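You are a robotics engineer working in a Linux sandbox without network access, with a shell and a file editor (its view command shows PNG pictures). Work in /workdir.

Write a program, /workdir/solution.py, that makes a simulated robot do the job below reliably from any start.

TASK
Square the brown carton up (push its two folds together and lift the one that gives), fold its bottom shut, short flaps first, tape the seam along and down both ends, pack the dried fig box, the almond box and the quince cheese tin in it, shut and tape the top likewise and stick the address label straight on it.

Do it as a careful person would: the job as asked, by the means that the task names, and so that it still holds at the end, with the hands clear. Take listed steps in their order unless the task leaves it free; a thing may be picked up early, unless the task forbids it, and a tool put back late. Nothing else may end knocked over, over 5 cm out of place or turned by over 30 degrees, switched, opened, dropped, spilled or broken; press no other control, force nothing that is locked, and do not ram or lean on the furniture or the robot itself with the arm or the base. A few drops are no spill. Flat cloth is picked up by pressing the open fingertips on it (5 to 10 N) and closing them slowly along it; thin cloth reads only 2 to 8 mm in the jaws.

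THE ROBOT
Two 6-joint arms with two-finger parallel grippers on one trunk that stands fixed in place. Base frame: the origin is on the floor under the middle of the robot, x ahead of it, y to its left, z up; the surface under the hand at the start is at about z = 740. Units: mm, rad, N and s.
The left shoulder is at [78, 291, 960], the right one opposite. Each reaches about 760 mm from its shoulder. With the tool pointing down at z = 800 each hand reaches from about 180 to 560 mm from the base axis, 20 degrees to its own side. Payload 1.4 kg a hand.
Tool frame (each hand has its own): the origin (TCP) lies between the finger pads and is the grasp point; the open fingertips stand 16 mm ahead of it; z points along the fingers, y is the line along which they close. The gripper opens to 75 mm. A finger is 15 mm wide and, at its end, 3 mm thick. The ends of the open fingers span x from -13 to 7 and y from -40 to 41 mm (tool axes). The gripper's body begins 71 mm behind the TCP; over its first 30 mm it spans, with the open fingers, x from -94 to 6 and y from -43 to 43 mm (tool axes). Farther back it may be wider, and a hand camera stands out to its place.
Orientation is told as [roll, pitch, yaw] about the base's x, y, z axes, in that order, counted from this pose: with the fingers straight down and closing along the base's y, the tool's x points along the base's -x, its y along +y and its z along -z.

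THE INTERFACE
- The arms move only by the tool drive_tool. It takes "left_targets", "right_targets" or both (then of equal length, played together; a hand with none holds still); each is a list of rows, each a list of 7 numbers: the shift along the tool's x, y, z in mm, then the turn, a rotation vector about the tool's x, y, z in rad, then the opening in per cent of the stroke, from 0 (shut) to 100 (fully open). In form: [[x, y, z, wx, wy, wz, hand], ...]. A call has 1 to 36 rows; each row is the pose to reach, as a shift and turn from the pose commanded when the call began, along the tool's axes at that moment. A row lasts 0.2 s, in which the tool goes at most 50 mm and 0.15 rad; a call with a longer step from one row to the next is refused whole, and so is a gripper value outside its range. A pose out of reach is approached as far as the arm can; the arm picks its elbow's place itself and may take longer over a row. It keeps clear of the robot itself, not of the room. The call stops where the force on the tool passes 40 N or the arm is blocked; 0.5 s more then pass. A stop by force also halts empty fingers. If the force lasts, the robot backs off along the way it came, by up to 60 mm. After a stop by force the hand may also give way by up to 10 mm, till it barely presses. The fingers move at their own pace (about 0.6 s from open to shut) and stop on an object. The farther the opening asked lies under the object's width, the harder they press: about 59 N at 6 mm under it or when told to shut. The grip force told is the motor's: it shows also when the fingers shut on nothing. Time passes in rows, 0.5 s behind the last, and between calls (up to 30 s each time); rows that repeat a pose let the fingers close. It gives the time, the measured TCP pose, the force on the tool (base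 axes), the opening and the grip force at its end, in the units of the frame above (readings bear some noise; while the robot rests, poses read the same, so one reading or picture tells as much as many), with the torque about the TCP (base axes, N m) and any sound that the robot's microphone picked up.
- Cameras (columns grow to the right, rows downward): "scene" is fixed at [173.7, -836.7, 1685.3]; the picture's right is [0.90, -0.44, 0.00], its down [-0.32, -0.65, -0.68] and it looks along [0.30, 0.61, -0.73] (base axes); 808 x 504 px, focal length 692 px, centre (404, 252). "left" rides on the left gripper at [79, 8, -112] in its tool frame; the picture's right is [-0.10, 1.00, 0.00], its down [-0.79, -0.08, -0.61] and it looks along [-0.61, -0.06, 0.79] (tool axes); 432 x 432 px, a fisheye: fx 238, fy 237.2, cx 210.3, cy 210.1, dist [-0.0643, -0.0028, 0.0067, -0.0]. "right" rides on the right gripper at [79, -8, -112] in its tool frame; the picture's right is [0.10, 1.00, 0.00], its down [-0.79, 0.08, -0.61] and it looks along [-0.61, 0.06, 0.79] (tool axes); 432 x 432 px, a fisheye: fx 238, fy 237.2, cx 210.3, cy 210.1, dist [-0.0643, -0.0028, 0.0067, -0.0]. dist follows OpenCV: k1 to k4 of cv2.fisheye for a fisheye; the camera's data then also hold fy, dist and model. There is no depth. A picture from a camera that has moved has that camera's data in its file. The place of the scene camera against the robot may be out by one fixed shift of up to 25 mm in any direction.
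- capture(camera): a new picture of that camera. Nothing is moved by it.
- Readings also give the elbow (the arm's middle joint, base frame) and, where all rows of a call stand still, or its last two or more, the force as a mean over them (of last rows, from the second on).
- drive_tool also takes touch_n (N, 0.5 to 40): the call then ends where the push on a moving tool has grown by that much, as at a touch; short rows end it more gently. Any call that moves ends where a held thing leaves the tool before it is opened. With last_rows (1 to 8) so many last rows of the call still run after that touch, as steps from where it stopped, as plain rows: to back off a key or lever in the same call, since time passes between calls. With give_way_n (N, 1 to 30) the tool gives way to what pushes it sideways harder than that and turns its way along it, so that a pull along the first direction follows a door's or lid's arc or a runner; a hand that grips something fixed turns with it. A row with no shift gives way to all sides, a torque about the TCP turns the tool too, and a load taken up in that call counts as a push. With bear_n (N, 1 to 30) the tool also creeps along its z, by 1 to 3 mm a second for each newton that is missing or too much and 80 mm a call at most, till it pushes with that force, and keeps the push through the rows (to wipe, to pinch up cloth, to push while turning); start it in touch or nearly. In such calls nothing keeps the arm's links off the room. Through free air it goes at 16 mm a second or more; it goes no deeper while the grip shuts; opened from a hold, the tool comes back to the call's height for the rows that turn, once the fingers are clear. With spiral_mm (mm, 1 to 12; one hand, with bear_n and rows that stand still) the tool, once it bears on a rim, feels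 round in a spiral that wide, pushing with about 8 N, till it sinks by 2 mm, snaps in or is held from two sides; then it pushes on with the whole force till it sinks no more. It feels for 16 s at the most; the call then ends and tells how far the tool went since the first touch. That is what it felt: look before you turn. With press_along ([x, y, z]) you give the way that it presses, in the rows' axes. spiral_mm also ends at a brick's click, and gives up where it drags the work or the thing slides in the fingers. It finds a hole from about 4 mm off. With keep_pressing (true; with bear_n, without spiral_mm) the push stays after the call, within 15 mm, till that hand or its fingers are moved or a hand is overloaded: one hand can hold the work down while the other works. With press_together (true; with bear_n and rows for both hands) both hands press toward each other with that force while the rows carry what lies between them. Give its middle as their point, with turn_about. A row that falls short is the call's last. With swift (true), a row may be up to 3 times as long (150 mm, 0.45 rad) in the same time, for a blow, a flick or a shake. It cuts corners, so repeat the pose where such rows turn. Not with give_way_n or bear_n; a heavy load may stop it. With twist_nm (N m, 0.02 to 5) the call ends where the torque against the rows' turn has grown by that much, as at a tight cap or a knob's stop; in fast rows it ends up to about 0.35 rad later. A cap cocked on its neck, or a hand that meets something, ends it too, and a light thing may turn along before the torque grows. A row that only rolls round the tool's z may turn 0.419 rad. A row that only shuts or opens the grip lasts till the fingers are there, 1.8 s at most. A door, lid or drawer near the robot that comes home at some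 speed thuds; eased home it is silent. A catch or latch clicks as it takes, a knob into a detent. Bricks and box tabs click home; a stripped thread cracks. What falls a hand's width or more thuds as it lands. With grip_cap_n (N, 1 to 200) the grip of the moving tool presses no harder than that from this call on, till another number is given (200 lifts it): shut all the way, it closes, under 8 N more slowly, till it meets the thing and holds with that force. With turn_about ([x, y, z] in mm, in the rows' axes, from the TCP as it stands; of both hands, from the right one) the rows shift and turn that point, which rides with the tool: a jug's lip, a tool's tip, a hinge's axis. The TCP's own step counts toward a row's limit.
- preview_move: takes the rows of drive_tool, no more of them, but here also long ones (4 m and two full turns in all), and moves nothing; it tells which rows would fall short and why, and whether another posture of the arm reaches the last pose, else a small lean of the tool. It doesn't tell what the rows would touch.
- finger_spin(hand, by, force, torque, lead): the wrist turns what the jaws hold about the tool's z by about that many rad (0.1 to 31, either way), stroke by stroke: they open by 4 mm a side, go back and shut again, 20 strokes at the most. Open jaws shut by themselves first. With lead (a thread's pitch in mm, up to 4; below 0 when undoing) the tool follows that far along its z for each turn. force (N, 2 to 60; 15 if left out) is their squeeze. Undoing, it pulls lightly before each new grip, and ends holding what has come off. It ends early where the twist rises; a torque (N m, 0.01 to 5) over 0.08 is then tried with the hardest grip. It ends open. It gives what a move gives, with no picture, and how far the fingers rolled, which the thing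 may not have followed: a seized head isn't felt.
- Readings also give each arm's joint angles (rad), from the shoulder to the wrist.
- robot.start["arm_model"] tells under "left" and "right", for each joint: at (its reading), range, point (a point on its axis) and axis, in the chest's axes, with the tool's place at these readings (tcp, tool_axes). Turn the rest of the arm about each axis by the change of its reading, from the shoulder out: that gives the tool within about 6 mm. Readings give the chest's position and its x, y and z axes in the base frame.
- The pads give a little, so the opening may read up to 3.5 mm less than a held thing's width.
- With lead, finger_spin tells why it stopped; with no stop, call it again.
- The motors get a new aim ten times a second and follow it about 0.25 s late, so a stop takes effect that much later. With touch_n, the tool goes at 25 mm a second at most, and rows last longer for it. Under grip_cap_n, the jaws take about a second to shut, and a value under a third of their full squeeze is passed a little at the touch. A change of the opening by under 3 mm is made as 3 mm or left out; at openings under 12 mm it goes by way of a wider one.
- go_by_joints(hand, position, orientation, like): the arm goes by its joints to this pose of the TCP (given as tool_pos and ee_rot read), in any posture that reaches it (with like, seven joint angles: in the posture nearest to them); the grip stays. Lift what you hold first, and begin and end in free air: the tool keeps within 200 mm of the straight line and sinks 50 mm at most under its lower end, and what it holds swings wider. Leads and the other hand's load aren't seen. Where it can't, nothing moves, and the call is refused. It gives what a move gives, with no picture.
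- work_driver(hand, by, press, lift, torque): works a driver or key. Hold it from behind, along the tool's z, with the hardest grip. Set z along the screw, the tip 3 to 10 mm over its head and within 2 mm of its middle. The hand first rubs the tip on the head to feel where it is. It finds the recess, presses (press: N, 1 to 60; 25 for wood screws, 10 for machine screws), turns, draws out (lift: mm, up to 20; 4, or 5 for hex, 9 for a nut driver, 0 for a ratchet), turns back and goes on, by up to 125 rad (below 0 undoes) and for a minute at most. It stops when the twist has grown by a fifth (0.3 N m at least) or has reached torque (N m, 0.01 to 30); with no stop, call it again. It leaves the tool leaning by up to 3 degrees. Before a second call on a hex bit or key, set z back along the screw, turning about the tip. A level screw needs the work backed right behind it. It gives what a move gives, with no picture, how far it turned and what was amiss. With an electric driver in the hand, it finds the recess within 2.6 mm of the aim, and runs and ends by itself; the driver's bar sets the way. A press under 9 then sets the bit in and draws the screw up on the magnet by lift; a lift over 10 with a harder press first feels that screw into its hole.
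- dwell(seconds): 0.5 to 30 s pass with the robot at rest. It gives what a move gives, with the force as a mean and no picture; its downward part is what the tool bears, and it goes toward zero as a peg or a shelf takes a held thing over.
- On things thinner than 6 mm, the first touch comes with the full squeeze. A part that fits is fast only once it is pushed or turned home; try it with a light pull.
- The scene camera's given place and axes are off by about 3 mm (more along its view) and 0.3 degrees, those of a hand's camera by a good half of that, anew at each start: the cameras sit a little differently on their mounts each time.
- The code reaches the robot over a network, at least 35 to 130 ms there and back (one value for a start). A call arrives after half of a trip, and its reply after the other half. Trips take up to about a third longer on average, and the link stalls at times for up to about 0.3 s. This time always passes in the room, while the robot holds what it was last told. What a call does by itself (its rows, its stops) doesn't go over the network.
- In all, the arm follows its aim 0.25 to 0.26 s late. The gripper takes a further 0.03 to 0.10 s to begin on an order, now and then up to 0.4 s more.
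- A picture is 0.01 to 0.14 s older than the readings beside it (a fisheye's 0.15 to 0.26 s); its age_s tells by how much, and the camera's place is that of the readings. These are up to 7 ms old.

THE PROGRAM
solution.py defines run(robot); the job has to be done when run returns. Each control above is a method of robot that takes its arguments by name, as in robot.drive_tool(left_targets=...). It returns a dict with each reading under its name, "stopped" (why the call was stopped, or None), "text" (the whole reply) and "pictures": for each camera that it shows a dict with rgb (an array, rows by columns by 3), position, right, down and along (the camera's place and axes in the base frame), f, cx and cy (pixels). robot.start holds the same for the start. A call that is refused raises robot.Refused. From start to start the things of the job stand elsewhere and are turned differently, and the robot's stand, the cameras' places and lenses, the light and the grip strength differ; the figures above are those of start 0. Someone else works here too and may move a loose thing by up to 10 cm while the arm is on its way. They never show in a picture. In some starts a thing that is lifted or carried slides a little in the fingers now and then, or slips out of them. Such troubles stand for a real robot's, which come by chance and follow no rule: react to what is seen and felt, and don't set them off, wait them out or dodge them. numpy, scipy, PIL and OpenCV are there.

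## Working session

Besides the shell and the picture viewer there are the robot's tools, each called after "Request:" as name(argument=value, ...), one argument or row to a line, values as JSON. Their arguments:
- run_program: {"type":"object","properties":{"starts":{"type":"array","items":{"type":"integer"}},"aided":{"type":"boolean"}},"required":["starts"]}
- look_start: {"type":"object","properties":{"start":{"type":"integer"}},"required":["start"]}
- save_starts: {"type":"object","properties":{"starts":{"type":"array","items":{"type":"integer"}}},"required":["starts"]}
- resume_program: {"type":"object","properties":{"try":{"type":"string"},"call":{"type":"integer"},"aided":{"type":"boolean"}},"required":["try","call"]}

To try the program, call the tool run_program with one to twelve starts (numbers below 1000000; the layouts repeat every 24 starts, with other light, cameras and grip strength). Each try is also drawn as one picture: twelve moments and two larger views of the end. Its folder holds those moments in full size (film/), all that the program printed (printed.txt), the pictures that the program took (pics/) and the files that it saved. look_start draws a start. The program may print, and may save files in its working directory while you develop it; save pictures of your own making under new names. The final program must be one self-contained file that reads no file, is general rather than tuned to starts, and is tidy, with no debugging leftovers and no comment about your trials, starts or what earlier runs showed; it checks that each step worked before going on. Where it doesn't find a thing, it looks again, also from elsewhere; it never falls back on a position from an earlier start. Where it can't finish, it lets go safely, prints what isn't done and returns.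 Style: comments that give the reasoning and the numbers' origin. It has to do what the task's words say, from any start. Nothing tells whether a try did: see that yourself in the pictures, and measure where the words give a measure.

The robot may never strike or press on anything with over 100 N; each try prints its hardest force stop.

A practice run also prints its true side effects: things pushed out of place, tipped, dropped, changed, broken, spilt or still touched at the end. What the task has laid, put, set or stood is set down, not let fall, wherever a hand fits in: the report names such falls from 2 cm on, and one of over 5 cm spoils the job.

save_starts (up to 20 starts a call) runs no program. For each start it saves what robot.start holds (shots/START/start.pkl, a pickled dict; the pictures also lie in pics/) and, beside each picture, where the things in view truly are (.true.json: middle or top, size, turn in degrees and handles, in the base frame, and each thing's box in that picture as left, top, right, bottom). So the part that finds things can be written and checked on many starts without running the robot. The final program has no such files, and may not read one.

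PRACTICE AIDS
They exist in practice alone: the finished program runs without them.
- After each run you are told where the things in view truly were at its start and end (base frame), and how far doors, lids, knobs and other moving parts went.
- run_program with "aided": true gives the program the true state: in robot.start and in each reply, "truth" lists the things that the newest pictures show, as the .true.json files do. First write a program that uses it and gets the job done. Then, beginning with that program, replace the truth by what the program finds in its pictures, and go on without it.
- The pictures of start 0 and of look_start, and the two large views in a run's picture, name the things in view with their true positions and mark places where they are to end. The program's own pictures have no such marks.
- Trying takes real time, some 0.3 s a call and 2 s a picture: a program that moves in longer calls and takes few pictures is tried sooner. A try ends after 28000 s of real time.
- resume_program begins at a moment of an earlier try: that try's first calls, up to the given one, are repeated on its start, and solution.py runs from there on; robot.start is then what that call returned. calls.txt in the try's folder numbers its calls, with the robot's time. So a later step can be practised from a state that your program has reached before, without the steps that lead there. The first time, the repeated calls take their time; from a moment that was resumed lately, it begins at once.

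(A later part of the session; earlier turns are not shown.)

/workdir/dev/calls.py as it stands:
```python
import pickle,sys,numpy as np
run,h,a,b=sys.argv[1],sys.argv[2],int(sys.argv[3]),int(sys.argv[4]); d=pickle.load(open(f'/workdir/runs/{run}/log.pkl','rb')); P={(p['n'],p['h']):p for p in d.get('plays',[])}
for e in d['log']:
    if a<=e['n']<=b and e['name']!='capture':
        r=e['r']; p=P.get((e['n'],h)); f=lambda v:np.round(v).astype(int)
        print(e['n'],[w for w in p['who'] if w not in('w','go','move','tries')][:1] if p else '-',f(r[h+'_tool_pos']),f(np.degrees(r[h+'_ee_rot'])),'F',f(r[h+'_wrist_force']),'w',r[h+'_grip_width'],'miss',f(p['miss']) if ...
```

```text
truly, at the start (base frame, mm): dried fig box middle [408.0, 274.0, 758.0], turned -37.0 degrees; brown carton inside top [404.0, 42.0, 818.0], turned -75.0 degrees; almond box middle [328.0, 376.0, 757.0], turned -17.0 degrees; quince cheese tin middle [307.0, -251.0, 762.0], turned -59.0 degrees; address label middle [565.0, 391.0, 815.0], turned -124.0 degrees; brown carton front bottom flap middle [362.0, 30.0, 742.0], turned to 0.0 degrees (shut 90.0, open 0.0); brown carton back bottom flap middle [402.0, -115.0, 751.0], turned to 0.0 degrees (shut 90.0, open 0.0); brown carton left bottom flap middle [357.0, 60.0, 748.0], turned to 0.0 degrees (shut 90.0, open 0.0); brown carton right bottom flap middle [414.0, -143.0, 744.0], turned to -0.0 degrees (shut 90.0, open 0.0); brown carton back wall middle [492.0, -90.0, 751.0], turned to 178.0 degrees (shut 90.0, open 0.0); brown carton left wall middle [444.0, 84.0, 748.0], turned to 2.0 degrees (shut 90.0, open 0.0); brown carton right wall middle [500.0, -119.0, 744.0], turned to 2.0 degrees (shut 90.0, open 0.0); brown carton left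 top flap middle [531.0, 108.0, 748.0], turned to 0.0 degrees (shut 90.0, open 0.0); brown carton front top flap middle [543.0, 80.0, 742.0], turned to 0.0 degrees (shut 90.0, open 0.0); brown carton back top flap middle [583.0, -64.0, 751.0], turned to 0.0 degrees (shut 90.0, open 0.0); brown carton right top flap middle [587.0, -95.0, 744.0], turned to -0.0 degrees (shut 90.0, open 0.0)
truly, at the end (base frame, mm): brown carton middle [543.0, -104.0, 797.0], turned -87.0 degrees; address label middle [498.0, -107.0, 855.0], turned -178.0 degrees; brown carton right top flap middle [469.0, -180.0, 848.0], turned to 92.3 degrees (shut 90.0, open 0.0); brown carton right wall middle [472.0, -218.0, 797.0], turned to 87.4 degrees (shut 90.0, open 0.0); brown carton back top flap middle [428.0, -116.0, 853.0], turned to 90.2 degrees (shut 90.0, open 0.0); brown carton back wall middle [390.0, -118.0, 797.0], turned to 92.6 degrees (shut 90.0, open 0.0); brown carton front top flap middle [505.0, -106.0, 853.0], turned to 90.2 degrees (shut 90.0, open 0.0); red tape gun middle [551.0, -304.0, 769.0], turned -1.0 degrees; label feeder middle [587.0, 376.0, 777.0], turned -124.0 degrees
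truly, parts that move: brown carton front bottom flap turns from 90 (shut) to 0 (open) degrees: 0 at the start, -2.1 to 90.6 on the way, 90 at the end; brown carton back bottom flap turns from 90 (shut) to 0 (open) degrees: 0 at the start, -14.9 to 90.4 on the way, 90 at the end; brown carton left bottom flap turns from 90 (shut) to 0 (open) degrees: 0 at the start, -0.5 to 155.8 on the way, 89.7 at the end; brown carton right bottom flap turns from 90 (shut) to 0 (open) degrees: -0 at the start, -0 to 152.3 on the way, 89.7 at the end; brown carton back wall turns from 90 (shut) to 0 (open) degrees: 178 at the start, 45.2 to 178 on the way, 92.6 at the end; brown carton left wall turns from 90 (shut) to 0 (open) degrees: 2 at the start, 2 to 134.8 on the way, 87.4 at the end; brown carton right wall turns from 90 (shut) to 0 (open) degrees: 2 at the start, 2 to 134.8 on the way, 87.4 at the end; brown carton left top flap turns from 90 (shut) to 0 (open) degrees: 0 at the start, 0 to 156.8 on the way, 95.2 at the end

start 163: the program ran to its end; ended at 1230 s after 578 calls; force stops 0; side effects: parcel figs was dropped, not set down; picture: runs/092_start163/film.png
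truly, at the start (base frame, mm): dried fig box middle [418.0, 212.0, 758.0], turned 166.0 degrees; brown carton inside top [445.0, 37.0, 818.0], turned -108.0 degrees; almond box middle [384.0, 415.0, 757.0], turned -108.0 degrees; quince cheese tin middle [392.0, -241.0, 762.0], turned -82.0 degrees; address label middle [575.0, 279.0, 815.0], turned -104.0 degrees; brown carton back bottom flap middle [358.0, -93.0, 751.0], turned to 0.0 degrees (shut 90.0, open 0.0); brown carton right bottom flap middle [353.0, -123.0, 744.0], turned to -0.0 degrees (shut 90.0, open 0.0); brown carton back wall middle [447.0, -121.0, 751.0], turned to 178.0 degrees (shut 90.0, open 0.0); brown carton right wall middle [438.0, -150.0, 744.0], turned to 2.0 degrees (shut 90.0, open 0.0); brown carton left bottom flap middle [416.0, 78.0, 748.0], turned to 0.0 degrees (shut 90.0, open 0.0); brown carton front bottom flap middle [403.0, 50.0, 742.0], turned to 0.0 degrees (shut 90.0, open 0.0); brown carton back top flap middle [537.0, -149.0, 751.0], turned to 0.0 degrees (shut 90.0, open 0.0); brown carton right top flap middle [524.0, -177.0, 744.0], turned to -0.0 degrees (shut 90.0, open 0.0); brown carton left wall middle [502.0, 51.0, 748.0], turned to 2.0 degrees (shut 90.0, open 0.0); label feeder middle [601.0, 273.0, 777.0], turned -104.0 degrees; brown carton front top flap middle [582.0, -6.0, 742.0], turned to 0.0 degrees (shut 90.0, open 0.0)
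truly, at the end (base frame, mm): brown carton middle [545.0, -100.0, 798.0], turned -87.0 degrees; dried fig box middle [417.0, -58.0, 765.0], turned -87.0 degrees; almond box middle [452.0, -163.0, 764.0], turned -87.0 degrees; quince cheese tin middle [484.0, -70.0, 773.0], turned -86.0 degrees; address label middle [575.0, 279.0, 815.0], turned -104.0 degrees; brown carton right top flap middle [474.0, -214.0, 888.0], turned to -0.3 degrees (shut 90.0, open 0.0); brown carton back top flap middle [391.0, -114.0, 891.0], turned to -1.2 degrees (shut 90.0, open 0.0); brown carton right wall middle [474.0, -214.0, 798.0], turned to 87.5 degrees (shut 90.0, open 0.0); brown carton back wall middle [392.0, -114.0, 797.0], turned to 92.5 degrees (shut 90.0, open 0.0); brown carton front top flap middle [545.0, -100.0, 892.0], turned to 0.2 degrees (shut 90.0, open 0.0); red tape gun middle [557.0, -381.0, 769.0], turned 24.0 degrees; label feeder middle [601.0, 273.0, 777.0], turned -104.0 degrees; brown carton left top flap middle [463.0, -1.0, 887.0], turned to 1.4 degrees (shut 90.0, open 0.0); brown carton left bottom flap middle [467.0, -38.0, 746.0], turned to 89.8 degrees (shut 90.0, open 0.0); brown carton left wall middle [463.0, 0.0, 798.0], turned to 87.5 degrees (shut 90.0, open 0.0)
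truly, parts that move: brown carton back bottom flap turns from 90 (shut) to 0 (open) degrees: 0 at the start, -18.7 to 90.4 on the way, 89.8 at the end; brown carton right bottom flap turns from 90 (shut) to 0 (open) degrees: -0 at the start, -0 to 153.5 on the way, 89.8 at the end; brown carton back wall turns from 90 (shut) to 0 (open) degrees: 178 at the start, 45.4 to 178 on the way, 92.5 at the end; brown carton right wall turns from 90 (shut) to 0 (open) degrees: 2 at the start, 2 to 134.6 on the way, 87.5 at the end; brown carton left bottom flap turns from 90 (shut) to 0 (open) degrees: 0 at the start, -0.4 to 155.3 on the way, 89.8 at the end; brown carton front bottom flap turns from 90 (shut) to 0 (open) degrees: 0 at the start, -1.3 to 90.4 on the way, 90.1 at the end; brown carton back top flap turns from 90 (shut) to 0 (open) degrees: 0 at the start, -2.3 to 1.3 on the way, -1.2 at the end; brown carton right top flap turns from 90 (shut) to 0 (open) degrees: -0 at the start, -0.3 to -0 on the way, -0.3 at the end

start 164: the program ran to its end; ended at 1760 s after 756 calls; force stops 0; side effects: none; picture: runs/092_start164/film.png
truly, at the start (base frame, mm): dried fig box middle [347.0, 316.0, 758.0], turned -105.0 degrees; brown carton inside top [381.0, 91.0, 818.0], turned -101.0 degrees; almond box middle [505.0, 294.0, 757.0], turned 116.0 degrees; quince cheese tin middle [311.0, -310.0, 762.0], turned -93.0 degrees; address label middle [603.0, 231.0, 815.0], turned -83.0 degrees; brown carton back bottom flap middle [308.0, -47.0, 751.0], turned to 0.0 degrees (shut 90.0, open 0.0); brown carton back wall middle [400.0, -65.0, 751.0], turned to 178.0 degrees (shut 90.0, open 0.0); brown carton back top flap middle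 [492.0, -84.0, 751.0], turned to 0.0 degrees (shut 90.0, open 0.0); brown carton left bottom flap middle [347.0, 129.0, 748.0], turned to 0.0 degrees (shut 90.0, open 0.0); brown carton front bottom flap middle [337.0, 100.0, 742.0], turned to 0.0 degrees (shut 90.0, open 0.0); brown carton left wall middle [435.0, 111.0, 748.0], turned to 2.0 degrees (shut 90.0, open 0.0); brown carton front top flap middle [521.0, 63.0, 742.0], turned to 0.0 degrees (shut 90.0, open 0.0); brown carton left top flap middle [524.0, 93.0, 748.0], turned to 0.0 degrees (shut 90.0, open 0.0); red tape gun middle [540.0, -316.0, 769.0], turned 19.0 degrees; label feeder middle [629.0, 234.0, 777.0], turned -83.0 degrees
truly, at the end (base frame, mm): brown carton middle [547.0, -107.0, 797.0], turned -87.0 degrees; address label middle [504.0, -115.0, 855.0], turned -177.0 degrees; brown carton right top flap middle [474.0, -182.0, 848.0], turned to 92.4 degrees (shut 90.0, open 0.0); brown carton right wall middle [476.0, -220.0, 797.0], turned to 88.4 degrees (shut 90.0, open 0.0); brown carton back top flap middle [432.0, -117.0, 853.0], turned to 90.2 degrees (shut 90.0, open 0.0); brown carton back wall middle [394.0, -119.0, 797.0], turned to 91.6 degrees (shut 90.0, open 0.0); brown carton front top flap middle [509.0, -109.0, 853.0], turned to 90.2 degrees (shut 90.0, open 0.0); red tape gun middle [545.0, -318.0, 769.0], turned 21.0 degrees; brown carton left top flap middle [468.0, -44.0, 848.0], turned to 91.8 degrees (shut 90.0, open 0.0); label feeder middle [629.0, 234.0, 777.0], turned -83.0 degrees; brown carton left wall middle [465.0, -6.0, 797.0], turned to 88.4 degrees (shut 90.0, open 0.0)
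truly, parts that move: brown carton back bottom flap turns from 90 (shut) to 0 (open) degrees: 0 at the start, -19.6 to 90.4 on the way, 90 at the end; brown carton back wall turns from 90 (shut) to 0 (open) degrees: 178 at the start, 45 to 178 on the way, 91.6 at the end; brown carton back top flap turns from 90 (shut) to 0 (open) degrees: 0 at the start, 0 to 90.4 on the way, 90.2 at the end; brown carton left bottom flap turns from 90 (shut) to 0 (open) degrees: 0 at the start, -0.2 to 153.7 on the way, 89.7 at the end; brown carton front bottom flap turns from 90 (shut) to 0 (open) degrees: 0 at the start, -1.6 to 90.5 on the way, 90 at the end; brown carton left wall turns from 90 (shut) to 0 (open) degrees: 2 at the start, 2 to 135 on the way, 88.4 at the end; brown carton front top flap turns from 90 (shut) to 0 (open) degrees: 0 at the start, -1.7 to 90.4 on the way, 90.2 at the end; brown carton left top flap turns from 90 (shut) to 0 (open) degrees: 0 at the start, 0 to 151.5 on the way, 91.8 at the end
```

```bash
cd /workdir; dev/S 092 2>&1 | cut -c1-220; echo; sed -n '/^pack fig/,$p' runs/092_start149/log.txt | cut -c1-200 | head -80
```

```text
149 ttape t=1297 calls 603 cpu 51 tapes 1  
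    drag#131: carton slides from under left hand 
    STOPPED: THE TIN WAS NOT FOUND. 
    NOT DONE: PACK THE TIN; FOLD THE TOP SHUT; TAPE THE TOP; STICK THE LAB
154 x t=1774 calls 793 cpu 63 tapes 2  [ 2.1, -30.1, 0.4] , -0.5  
    take tin#65: tin is not in right hand 
    take tin#75: tin keeps being moved 
    shift_open#434: carton keeps being moved
155 x t=1651 calls 736 cpu 57 tapes 2  [ 0.3, -32.5, 0.4] , 0.1 
156 x t=1809 calls 825 cpu 68 tapes 2  [ -2.2, -31.9, 0.3] , -0.2 
157 x t=1785 calls 784 cpu 67 tapes 2  [ 0.8, -32.6, 0.4] , -0.4  
    shift_open#425: carton keeps being moved
158 x t=1757 calls 766 cpu 64 tapes 2  [ 6.6, -29. , 0.4] , -0.9 
159 x t=1806 calls 790 cpu 64 tapes 2  [ 1.5, -32.1, 0.3] , -0.6 
160 x t=1781 calls 802 cpu 66 tapes 2  [ 6.4, -32.7, 0.3] , 0.2  
    take gun#51: row 6 (right hand): held thing left tool 
    put#79: row 4 (right hand): held thing left tool 
    take tin#87: tin keeps being moved
161 x t=1750 calls 779 cpu 90 tapes 2  [ 5.1, -30.9, 0.4] , -0.6  
    take fig#92: fig keeps being moved 
    shift_open#418: flap is not in left hand
162 x t=1939 calls 864 cpu 65 tapes 3  [ 2.4, -31.6, 0.3] , -0.8  
    drag#107: carton slides from under left hand
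163 ttape t=1230 calls 578 cpu 51 tapes 1  
    drag#107: carton slides from under left hand 
    take fig#464: thud 
    STOPPED: THE TIN WAS NOT FOUND. 
    NOT DONE: PACK THE TIN; FOLD THE TOP SHUT; TAPE THE TOP; STICK THE LAB
164 x t=1760 calls 756 cpu 60 tapes 2  [ -3.8, -33.2, 0.3] , -0.0  
    take almond#433: almond keeps being moved

pack fig ([425  20] -14d) t=997 #450
  shift_open ([425  20] -14d) 20 t=997 #450
     choose l 1.00 (near 1 52d)
     choose r 1.00 (far -1 52d)
     [#455 l] c=[458 -69 796] yaw -1.9 skew 92 UP n1 l-0 f-0 r-0 m109 s0.74 | err [ 0 -6 -1] [ 0.1 -0.3  0.6] sk-0 -0 -0 -2 -0
     choose l 1.00 (0d 0d 0d 1)
     [#465 l] c=[429  24 797] yaw -13.6 skew 92 UP n1 l-0 f0 r-2 m233 s0.69 | err [ 0 -4  0] [-0.4 -0.2  0.7] sk-0 1 -0 -1 -2
  set_aside fig .. t=1030 #465
     choose l 1.00 (fig@[440 235]170)
   choose l 1.00 (fig@[440 235]170)
  take left fig ([22  0 18] R) t=1030 #465
     [#469] fig@[435 238]-9 err [-6.6 -1.8 -0.1] 0.6
     [#476 l] c=[430  24 797] yaw -13.6 skew 92 UP n1 l-0 f0 r-1 m103 s0.79 | err [ 1 -4  0] [ 0.  -0.3  0.7] sk-0 1 -0 -1 -1
     [#485] inside fig True 424
   choose l 1.00 (0d 0d 0d 1)
     [#488 l] c=[457 139 796] yaw 9.7 skew 91 UP n2 l-0 f-1 r1 m173 s0.68 | err [-3 -2 -1] [ 0.3 -0.2  1.9] sk-2 3 1 -2 1
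== mark fig call 488 t=1071 cpu 41
pack almond ([425  20] -14d) t=1071 #488
  shift_open ([425  20] -14d) 20 t=1071 #488
     choose l 1.00 (near 1 52d)
     choose r 1.00 (near -1 52d)
     [#492 l] c=[457 139 797] yaw 8.3 skew 91 UP n2 l-1 f-1 r1 m101 s0.70 | err [-3 -2 -1] [ 0.4 -0.1  0.5] sk-1 3 0 -2 1
     choose l 1.00 (0d 0d 0d 1)
     [#502 l] c=[428  21 798] yaw -13.1 skew 92 UP n2 l-1 f-1 r-2 m237 s0.70 | err [ 0 -3  0] [-0.2 -0.2  0.9] sk-0 1 -0 -2 -2
  set_aside almond .. t=1104 #502
     choose l 1.00 (almond@[415 360]-200)
   choose l 1.00 (almond@[415 360]-200)
  take left almond ([-26   0  17] R) t=1104 #502
     [#506] almond@[412 359]-20 err [-5.6 -2.4 -0.4] 1.2
     [#514 l] c=[427  21 797] yaw -13.1 skew 92 UP n3 l-1 f-1 r-1 m87 s0.70 | err [-1 -3 -1] [0.2 0.4 1. ] sk-0 1 -0 -1 -1
     [#525] inside almond True 153
   choose l 1.00 (0d 0d 0d 1)
     [#528 l] c=[427  22 797] yaw -11.4 skew 92 UP n1 l-1 f-1 r-2 m227 s0.68 | err [ 0 -4 -1] [-0.2 -0.2  0.9] sk-0 2 -0 -2 -2
== mark almond call 528 t=1150 cpu 45
pack tin ([ 461 -110] 4d) t=1150 #528
  shift_open ([ 461 -110] 4d) 20 t=1150 #528
     choose l 1.00 (near 1 52d)
     choose r 1.00 (near -1 52d)
     [#532 l] c=[425  20 796] yaw -11.6 skew 92 UP n-1 l-2 f-1 r-3 m97 s0.69 | err [-2 -6 -1] [ 0.1 -0.2  0.8] sk-0 1 -1 -2 -3
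     choose l 1.00 (0d 0d 45d 1)
     [#542 l] c=[ 462 -111  797] yaw 5.1 skew 91 UP n1 l-3 f-1 r-3 m170 s0.68 | err [ 1 -5  0] [-0.1  0.   1.3] sk-1 1 -2 -2 -3
  set_aside tin .. t=1182 #542
     choose r 1.00 (tin@[ 415 -410]223)
   choose r 1.00 (tin@[ 415 -410]223)
  take right tin ([-4  0 22] R) t=1182 #542
     [#546] tin@[ 412 -412]43 err [-0.2 -3.2 -0.3] -0.0
     [#554 r] c=[ 463 -107  797] yaw 5.0 skew 92 UP n1 l-2 f-1 r-3 m112 s0.79 | err [ 2 -2 -1] [-0.1  0.1  1.2] sk-1 1 -1 -1 -3
     [#565] inside tin False 0.42 0.42 0.42
   choose r 1.00 (-30d 0d 45d 69d)
     [#568] inside tin False 0.3 0.25 0.3
  search right tin [ 463 -107  797] t=1227 #568
     choose r 0.94 (15d -15d 0d 1)
     [#573] tin NONE
     choose r 1.00 (0d 0d 0d 1)
     [#578] tin NONE
     choose r 1.00 (0d 0d -90d 1)
     [#581] tin NONE
     choose r 1.00 (15d 15d 0d 1)
     [#586] tin NONE
Stopped: the tin was not found.
== mark packed call 588 t=1274 cpu 50
return_gun  t=1274 #588
   choose r 1.00 (([-95 -28  -6] R))
  take right gun ([-95 -28  -6] R) t=1274 #588
     [#591] gun@[ 439 -586]36 err [ 0.1 -5.7  0. ] 1.2
  put right gun@[ 692 -365]-12 t=1284 #594
     [#602] gun@[ 690 -366]-11 err [ 4.6  0.2 -0.2] 0.5
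== mark tfold call 602 t=1294 cpu 51
== mark ttape call 603 t=1297 cpu 51
Not done: pack the tin; fold the top shut; tape the top; stick the label on
END t=1297 calls 603 cpu 51
```

```bash
cd /workdir; cat src/k_pack.py
```

```text
# ---------------------------------------------------------------- the goods

# Where each is set down: across and along the carton, and the hand's tilt, which keeps it off the far wall. The two
# tall ones stay some 50 mm from the ends, or an overbent short flap would catch on them. For the near ones the hand
# just fits in, with its outer finger at the near wall and the wrist's motor at the far flap's edge.
PLACES = {'fig': (37, -5, 20 * DEG), 'almond': (-20, -53, 2.5 * DEG), 'tin': (-20, 29, 2.5 * DEG)}
# Hand and camera are 203 mm long and only fit in, with 9 mm to spare, when leaning and this far off the middle.
PITCH, OFF_MIDDLE = 18 * DEG, 31


def packing_grip(name):
    return grip_on(GOODS[name], PITCH, 0 if name == 'tin' else OFF_MIDDLE + PLACES[name][1] * SIDE[OWNER[name]])


def stow(rig, name):
    """Sets the held one of the goods on the carton's floor."""
    hand, size, (across, along, tilt) = OWNER[name], GOODS[name], PLACES[name]
    arm = rig.arm[hand]

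    def way(height, aside=0, over=0, gap=None):
        c = rig.carton
        # Above the rim, where the arm is at its longest, the hand leans toward the robot.
        R = c.R @ Ry(-np.interp(height, [45, 130], [tilt, 8 * DEG])) @ Rz(-SIDE[hand] * SQUARE)
        low = size[1] / 2 * abs(np.sin(tilt)) + size[2] / 2 * np.cos(tilt)
        p = c.place(np.interp(height, [45, 130], [across, 5]) + over, along + aside * np.sign(along),
                    2 * BOARD - LID + low + height)
        return to(p + R @ arm.grip[0], R @ arm.grip[1], gap)

    def lower(height, aside):
        """Whether it got there; free of its neighbours, it comes within 4 mm."""
        rig.move(hand, way(height, aside), speed=7, hold=1)
        rig.check_grip(hand, name)
        return rig.miss(hand)[2] < 6

    rig.come(hand, way(200))
    measure_grip(rig, hand)
    if has_slid(arm, packing_grip(name)):
        raise Retry(f'the {name} slides in the hand')
    confirm(rig, hand)
    rig.move(hand, way(175), way(130), way(85), speed=12)
    for aside in (0, 7):      # if it meets a neighbour on the way down, it is tried again nearer to the carton's end
        rig.move(hand, way(45, aside), speed=8, hold=1)
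        rig.settle(hand)
        rig.check_grip(hand, name)
        if lower(22, aside) and lower(4 if across > 0 else 7, aside):
            break
    else:                     # it is left on that neighbour; under a push it would tip and jam in the jaws
        rig.shift(hand, Z * rig.miss(hand)[2], hold=1)
    rig.things[name] = rig.things[name].at(rig.carton.place(across, along, -30), rig.carton.yaw + SQUARE)
    arm.empty()
    for gap in (size[1] + 7, size[1] + 15, OPEN):
        rig.move(hand, to(gap=gap), hold=3)
        if rig.reply[hand + '_grasp_force'] < 3:
            break
    if across > 0:            # the lower finger shoves it to the far wall, while the upper one passes over it
        rig.move(hand, way(9, aside), way(9, aside, 8, size[1] - 8), speed=4, hold=2)
    rig.move(hand, way(45, aside), way(130), way(175), speed=12, hold=1)


def shows_inside(picture, c, name):
    """The boxes show by 4 square cm of their colour. In the shade the tin looks like card, so it takes its rim."""
    if name == 'tin':
        p = c.place(0, 0, 2 * BOARD - LID + GOODS[name][2] / 2)
        rim = lambda x: placed(KINDS[name].shape, p + x[:3], rot(x[3:]))
        return any(refine(picture, 'brown', rim, (x, y, 0, 0, 0, 0), (6, 6, 4, 0.1, 0.1, 0.01)).share > 0.68
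                   for x, y, _ in sweep(picture, 'brown', rim(np.zeros(6)), p, 80, 0, 5))
    spots = np.array([c.place(x, y, -12) for x, y in product(range(-65, 66, 5), range(-95, 96, 5))])
    return picture.mask(KINDS[name].colour)[picture.pixels(picture.project(spots))].sum() > 16


def in_carton(rig, name):
    """Whether a thing that has left the hand in or over the carton is seen in it, from here or from its end."""
    c, hand = rig.carton, OWNER[name]
    if rig.arm[hand].holding or norm((rig.things[name].p - c.p)[:2]) > 150:
        return False
    return (shows_inside(snap(rig, hand), c, name)
            or shows_inside(view(rig, hand, c.p, vec(0.2, 0.55 * SIDE[hand], 1), 260), c, name))


@persistent
def pack(rig, name, place):
    """Packs one of the goods, with the carton at this place. It may have slipped into it already."""
    hand, grip = OWNER[name], packing_grip(name)
    if not in_carton(rig, name):
        if has_slid(rig.arm[hand], grip) or not stands_at(rig.carton, place, 20):
            put_back(rig, hand)
        shift_open(rig, place, 20)
        if not rig.arm[hand].holding:
            set_aside(rig, name, rig.carton.boxes())
            rig.things[name] = best_end(rig, name, grip)[1]
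            take(rig, hand, name, grip)
        stow(rig, name)
        if not in_carton(rig, name):
            rig.things[name] = search(rig, hand, name, rig.carton.p)
            raise Retry(f'the {name} does not stay in the carton')
    look(rig, hand)
    del rig.things[name]
```

```bash
cd /workdir; export OMP_NUM_THREADS=1; M=1 python3 dev/stows.py 092 2>&1 | cut -c1-200; grep -h inside runs/092_*/log.txt | grep tin | cut -c1-100; ls runs/092_start149; python3 dev/calls.py 092_start149 left 476 488 | cut -c1-200
```

```text
092 149 l miss   1 F -0 w58.8 | l miss   1 F -2 w56.7 | r miss   0 F -2 w58.8 || fig -42  21 y12 t89 | alm -21 -64 y-4 t47
092 154 l miss   1 F  1 w58.8 | l miss  -0 F  0 w56.6 | r miss  -0 F  1 w58.8 || fig  47  -4 y 2 t0 | alm -18 -54 y-0 t0 | pac -17  26 y-0 t9
092 155 l miss  -0 F  0 w58.9 | l miss  -1 F  0 w57.0 | r miss   2 F  1 w58.9 || fig  46   4 y 3 t0 | alm -16 -51 y 2 t0 | pac -17  27 y 0 t9
092 156 l miss  -1 F  0 w58.8 | l miss   0 F  1 w56.7 | r miss   0 F  1 w59.0 || fig  44   5 y 6 t0 | alm -18 -51 y 0 t0 | pac -16  19 y 0 t7
092 157 l miss   1 F  1 w58.9 | l miss   1 F  1 w57.0 | r miss   1 F  1 w58.6 || fig  44   5 y 6 t0 | alm -17 -50 y 1 t0 | pac -17  21 y-0 t7
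092 158 l miss   0 F  0 w58.8 | l miss   1 F  1 w56.8 | r miss   1 F  0 w58.8 || fig  47   3 y 2 t0 | alm -16 -51 y-0 t0 | pac -17  27 y 0 t9
092 159 l miss  -1 F -1 w58.8 | l miss   2 F  0 w56.6 | r miss   1 F  1 w58.8 || fig  46   3 y 4 t0 | alm -17 -60 y-1 t0 | pac -16  21 y 0 t7
092 160 l miss  -0 F -0 w58.8 | l miss   2 F  2 w56.7 | r miss   1 F  2 w58.8 || fig  44  -0 y 6 t0 | alm -15 -53 y 0 t0 | pac -16  20 y 0 t7
092 161 l miss   1 F  1 w58.9 | l miss   2 F  0 w56.8 | r miss  -1 F  1 w59.4 || fig  46   2 y 3 t0 | alm -15 -51 y 0 t0 | pac -16  26 y 0 t9
092 162 l miss   0 F -0 w58.9 | l miss   0 F  1 w56.8 | r miss   2 F  0 w58.9 || fig  46  -1 y 4 t0 | alm -17 -53 y 1 t0 | pac -15  26 y 0 t9
092 163 l miss  -1 F  1 w58.8 | l miss  -1 F  1 w56.8 | r miss   1 F -3 w58.8 || fig -49  52 y 0 t0 | alm -19 -54 y 0 t0
092 164 l miss  -1 F  0 w58.9 | l miss   1 F  1 w56.6 | r miss  -0 F  1 w58.9 || fig  45   1 y 3 t0 | alm -17 -48 y 0 t0 | pac -16  22 y 0 t7
     [#565] inside tin False 0.42 0.42 0.42
     [#568] inside tin False 0.3 0.25 0.3
     [#530] inside tin True 1.0 0.54 0.33
     [#473] inside tin True 1.0 0.33 0.24
     [#552] inside tin True 0.91 0.37 0.35
     [#522] inside tin True 0.91 0.41 0.35
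     [#488] inside tin True 1.0 0.45 0.29
     [#508] inside tin True 1.0 0.33 0.29
     [#536] inside tin True 1.0 0.37 0.42
     [#516] inside tin True 1.0 0.25 0.37
     [#517] inside tin True 1.0 0.45 0.38
     [#542] inside tin False 0.42 0.33 0.38
     [#546] inside tin False 0.54 0.58 0.33
     [#491] inside tin True 1.0 0.37 0.46
calls.txt
film
film.png
log.pkl
log.txt
pics
printed.txt
solution.py
477 ['stow'] [432 -17 887] [-21  18  66] F [2 0 0] w 51.7 miss [ 1 -1  3] 
478 ['stow'] [446 -20 848] [-27  17  64] F [ 1 -1  1] w 51.7 miss [ 1 -2  3] 
479 ['settle'] [445 -20 846] [-27  17  64] F [0 0 0] w 51.7 miss [ 1 -1  1] 
480 ['lower'] [445 -19 822] [-26  17  64] F [0 0 1] w 51.7 miss [0 0 0] 
481 ['lower'] [445 -19 804] [-26  17  64] F [1 0 0] w 51.7 miss [0 0 1] 
482 ['stow'] [442 -16 797] [-25  17  64] F [ 0 -1  0] w 58.8 miss [-4  3 -7] 
483 ['stow'] [451 -15 803] [-25  17  65] F [-1  0 -1] w 54.6 miss [-4  4 -6] 
484 ['stow'] [415 -12 964] [-12  19  69] F [ 0  0 -4] w 54.6 miss [ -4   2 -10] 
486 ['travel'] [333 207 954] [-48  64  66] F [0 0 3] w 74.6 miss [ 1  0 12] 
487 - [333 207 954] [-47  64  66] F [-1  0  3] w 74.6 miss  
```

```bash
cd /workdir; sed -n '/^pack fig/,$p' runs/092_start163/log.txt | cut -c1-200 | head -70; cat dev/pp.py; ls runs/092_start149/pics | tail -40
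```

```text
pack fig ([425  20] -14d) t=940 #428
  shift_open ([425  20] -14d) 20 t=940 #428
     choose l 1.00 (near 1 52d)
     choose r 1.00 (far -1 52d)
     [#433 l] c=[460 -44 797] yaw -0.5 skew 93 UP n2 l-0 f0 r-0 m126 s0.81 | err [ 2 -3  0] [ 0.1 -0.1 -0.1] sk0 0 -0 -1 -0
     choose l 1.00 (0d 0d 0d 1)
     [#443 l] c=[427  23 796] yaw -13.4 skew 92 UP n2 l0 f1 r-2 m246 s0.74 | err [ 3 -1 -1] [-0.3  0.1 -0.3] sk-1 1 0 0 -2
  set_aside fig .. t=973 #443
     choose l 1.00 (fig@[365 235]168)
   choose l 1.00 (fig@[365 235]168)
  take left fig ([22  0 18] R) t=973 #443
     [#447] fig@[358 235]-12 err [ 0.4 -0.1 -0.5] 0.4
     [#454 l] c=[427  23 798] yaw -13.5 skew 92 UP n1 l0 f1 r-1 m113 s0.84 | err [ 3 -1  0] [-0.2  0.  -0.4] sk-0 0 0 -0 -1
     [#463] inside fig True 372
   choose l 1.00 (0d 0d 0d 1)
   >> #464 t=1012 heard : thud
     [#466 l] NO FIT | true c=[464 103 798] yaw 39.4 skew 93 UP n-1 l0 f1 r-0 LOW n90 l90 f90 r90
   choose l 1.00 (0d 0d 0d 1)
     [#471 l] c=[487  74 798] yaw 24.8 skew 93 UP n0 l2 f1 r0 m214 s0.80 | err [ 2 -1  0] [-0.4  0.1 -1.8] sk0 1 1 -0 0
== mark fig call 471 t=1030 cpu 44
pack almond ([425  20] -14d) t=1030 #471
  shift_open ([425  20] -14d) 20 t=1030 #471
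     choose l 1.00 (near 1 52d)
     choose r 0.06 (near -1 40d)
     [#475 l] c=[488  71 797] yaw 26.0 skew 92 UP n-1 l1 f0 r-0 m116 s0.84 | err [ 4 -3 -1] [ 0.2 -0.2 -0.5] sk-0 1 -0 -1 0
     choose l 1.00 (0d 0d 0d 1)
     [#485 l] c=[431  26 796] yaw -13.4 skew 92 UP n-1 l2 f1 r-1 m250 s0.74 | err [ 2 -1 -2] [-0.3  0.2 -0.3] sk-0 0 0 -0 -1
  set_aside almond .. t=1062 #485
     choose l 1.00 (almond@[374 414]251)
   choose l 1.00 (almond@[374 414]251)
  take left almond ([-26   0  17] R) t=1062 #485
     [#488] almond@[372 411]71 err [ 2.1 -0.5 -1. ] -0.9
     [#495 l] c=[432  26 797] yaw -13.7 skew 92 UP n-1 l2 f1 r-1 m97 s0.78 | err [ 4 -1  0] [-0.1  0.1 -0.6] sk-0 -0 0 -0 -1
     [#503] inside almond True 150
   choose l 1.00 (0d 0d 0d 1)
     [#506 l] c=[426  27 797] yaw -14.2 skew 92 UP n-1 l2 f1 r-2 m249 s0.74 | err [ 3  0 -1] [-0.4  0.3 -0.1] sk-0 0 0 1 -2
== mark almond call 506 t=1097 cpu 46
pack tin ([ 461 -110] 4d) t=1097 #506
  shift_open ([ 461 -110] 4d) 20 t=1097 #506
     choose l 1.00 (near 1 52d)
     choose r 1.00 (near -1 52d)
     [#510 l] c=[424  25 796] yaw -14.4 skew 92 UP n-1 l2 f0 r-2 m115 s0.82 | err [ 1 -2 -2] [-0.1 -0.  -0.3] sk-0 -0 0 -0 -2
     choose l 1.00 (0d 0d 45d 1)
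     [#520 l] c=[ 462 -110  797] yaw 4.7 skew 92 UP n-0 l1 f-0 r-2 m198 s0.76 | err [ 4 -2 -1] [-0.1 -0.2 -0.3] sk-0 0 -1 -0 -2
  set_aside tin .. t=1127 #520
     choose r 1.00 (tin@[ 340 -410]159)
   choose r 1.00 (tin@[ 340 -410]159)
  take right tin ([-4  0 22] R) t=1127 #520
     [#524] tin@[ 340 -411]-21 err [-3.   0.7  0.2] -0.0
     [#531 r] c=[ 460 -107  797] yaw 4.8 skew 92 UP n-0 l1 f0 r-2 m124 s0.87 | err [ 2  1 -1] [ 0.2  0.3 -0.2] sk-0 0 -0 -0 -2
     [#542] inside tin False 0.42 0.33 0.38
   choose r 0.97 (-15d -15d -90d 1)
     [#546] inside tin False 0.54 0.58 0.33
  search right tin [ 460 -107  797] t=1172 #546
     choose r 1.00 (0d 0d 0d 69d)
     [#549] tin NONE
     choose r 1.00 (0d 0d 0d 1)
     [#554] tin NONE
     choose r 1.00 (0d 0d -90d 1)
     [#557] tin NONE
     choose r 1.00 (15d 15d 0d 1)
     [#561] tin NONE
Stopped: the tin was not found.
== mark packed call 563 t=1209 cpu 51
return_gun  t=1209 #563
   choose r 1.00 (([-95 -28  -6] R))
  take right gun ([-95 -28  -6] R) t=1209 #563
     [#566] gun@[ 424 -588]37 err [0.2 1.  0.2] 0.1
  put right gun@[ 570 -363]24 t=1218 #569
     [#577] gun@[ 569 -364]24 err [-2.6 -3.7  0.4] 0.1
import sys
from PIL import Image,ImageDraw
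run,names=sys.argv[1],sys.argv[2:]
import glob
cols=4; W=Image.new('RGB',(432*min(cols,len(names)),330*((len(names)+cols-1)//cols)))
for i,n in enumerate(names):
    f=glob.glob(f'/workdir/runs/{run}/pics/{int(n):03d}_*.png')[0]
    im=Image.open(f).convert('RGB').crop((0,0,432,330)); ImageDraw.Draw(im).text((4,4),f.split('/')[-1],fill=(255,255,0)); W.paste(im,(432*(i%cols),330*(i//cols)))
W.save('/workdir/v/s.png')
557_left.json
557_left.png
561_left.json
561_left.png
568_left.json
568_left.png
569_left.json
569_left.png
580_left.json
580_left.png
583_left.json
583_left.png
587_left.json
587_left.png
598_left.json
598_left.png
602_right.json
602_right.png
609_right.json
609_right.png
610_right.json
610_right.png
621_right.json
621_right.png
625_right.json
625_right.png
630_right.json
630_right.png
635_right.json
635_right.png
638_right.json
638_right.png
643_right.json
643_right.png
648_right.json
648_right.png
654_right.json
654_right.png
660_right.json
660_right.png
```

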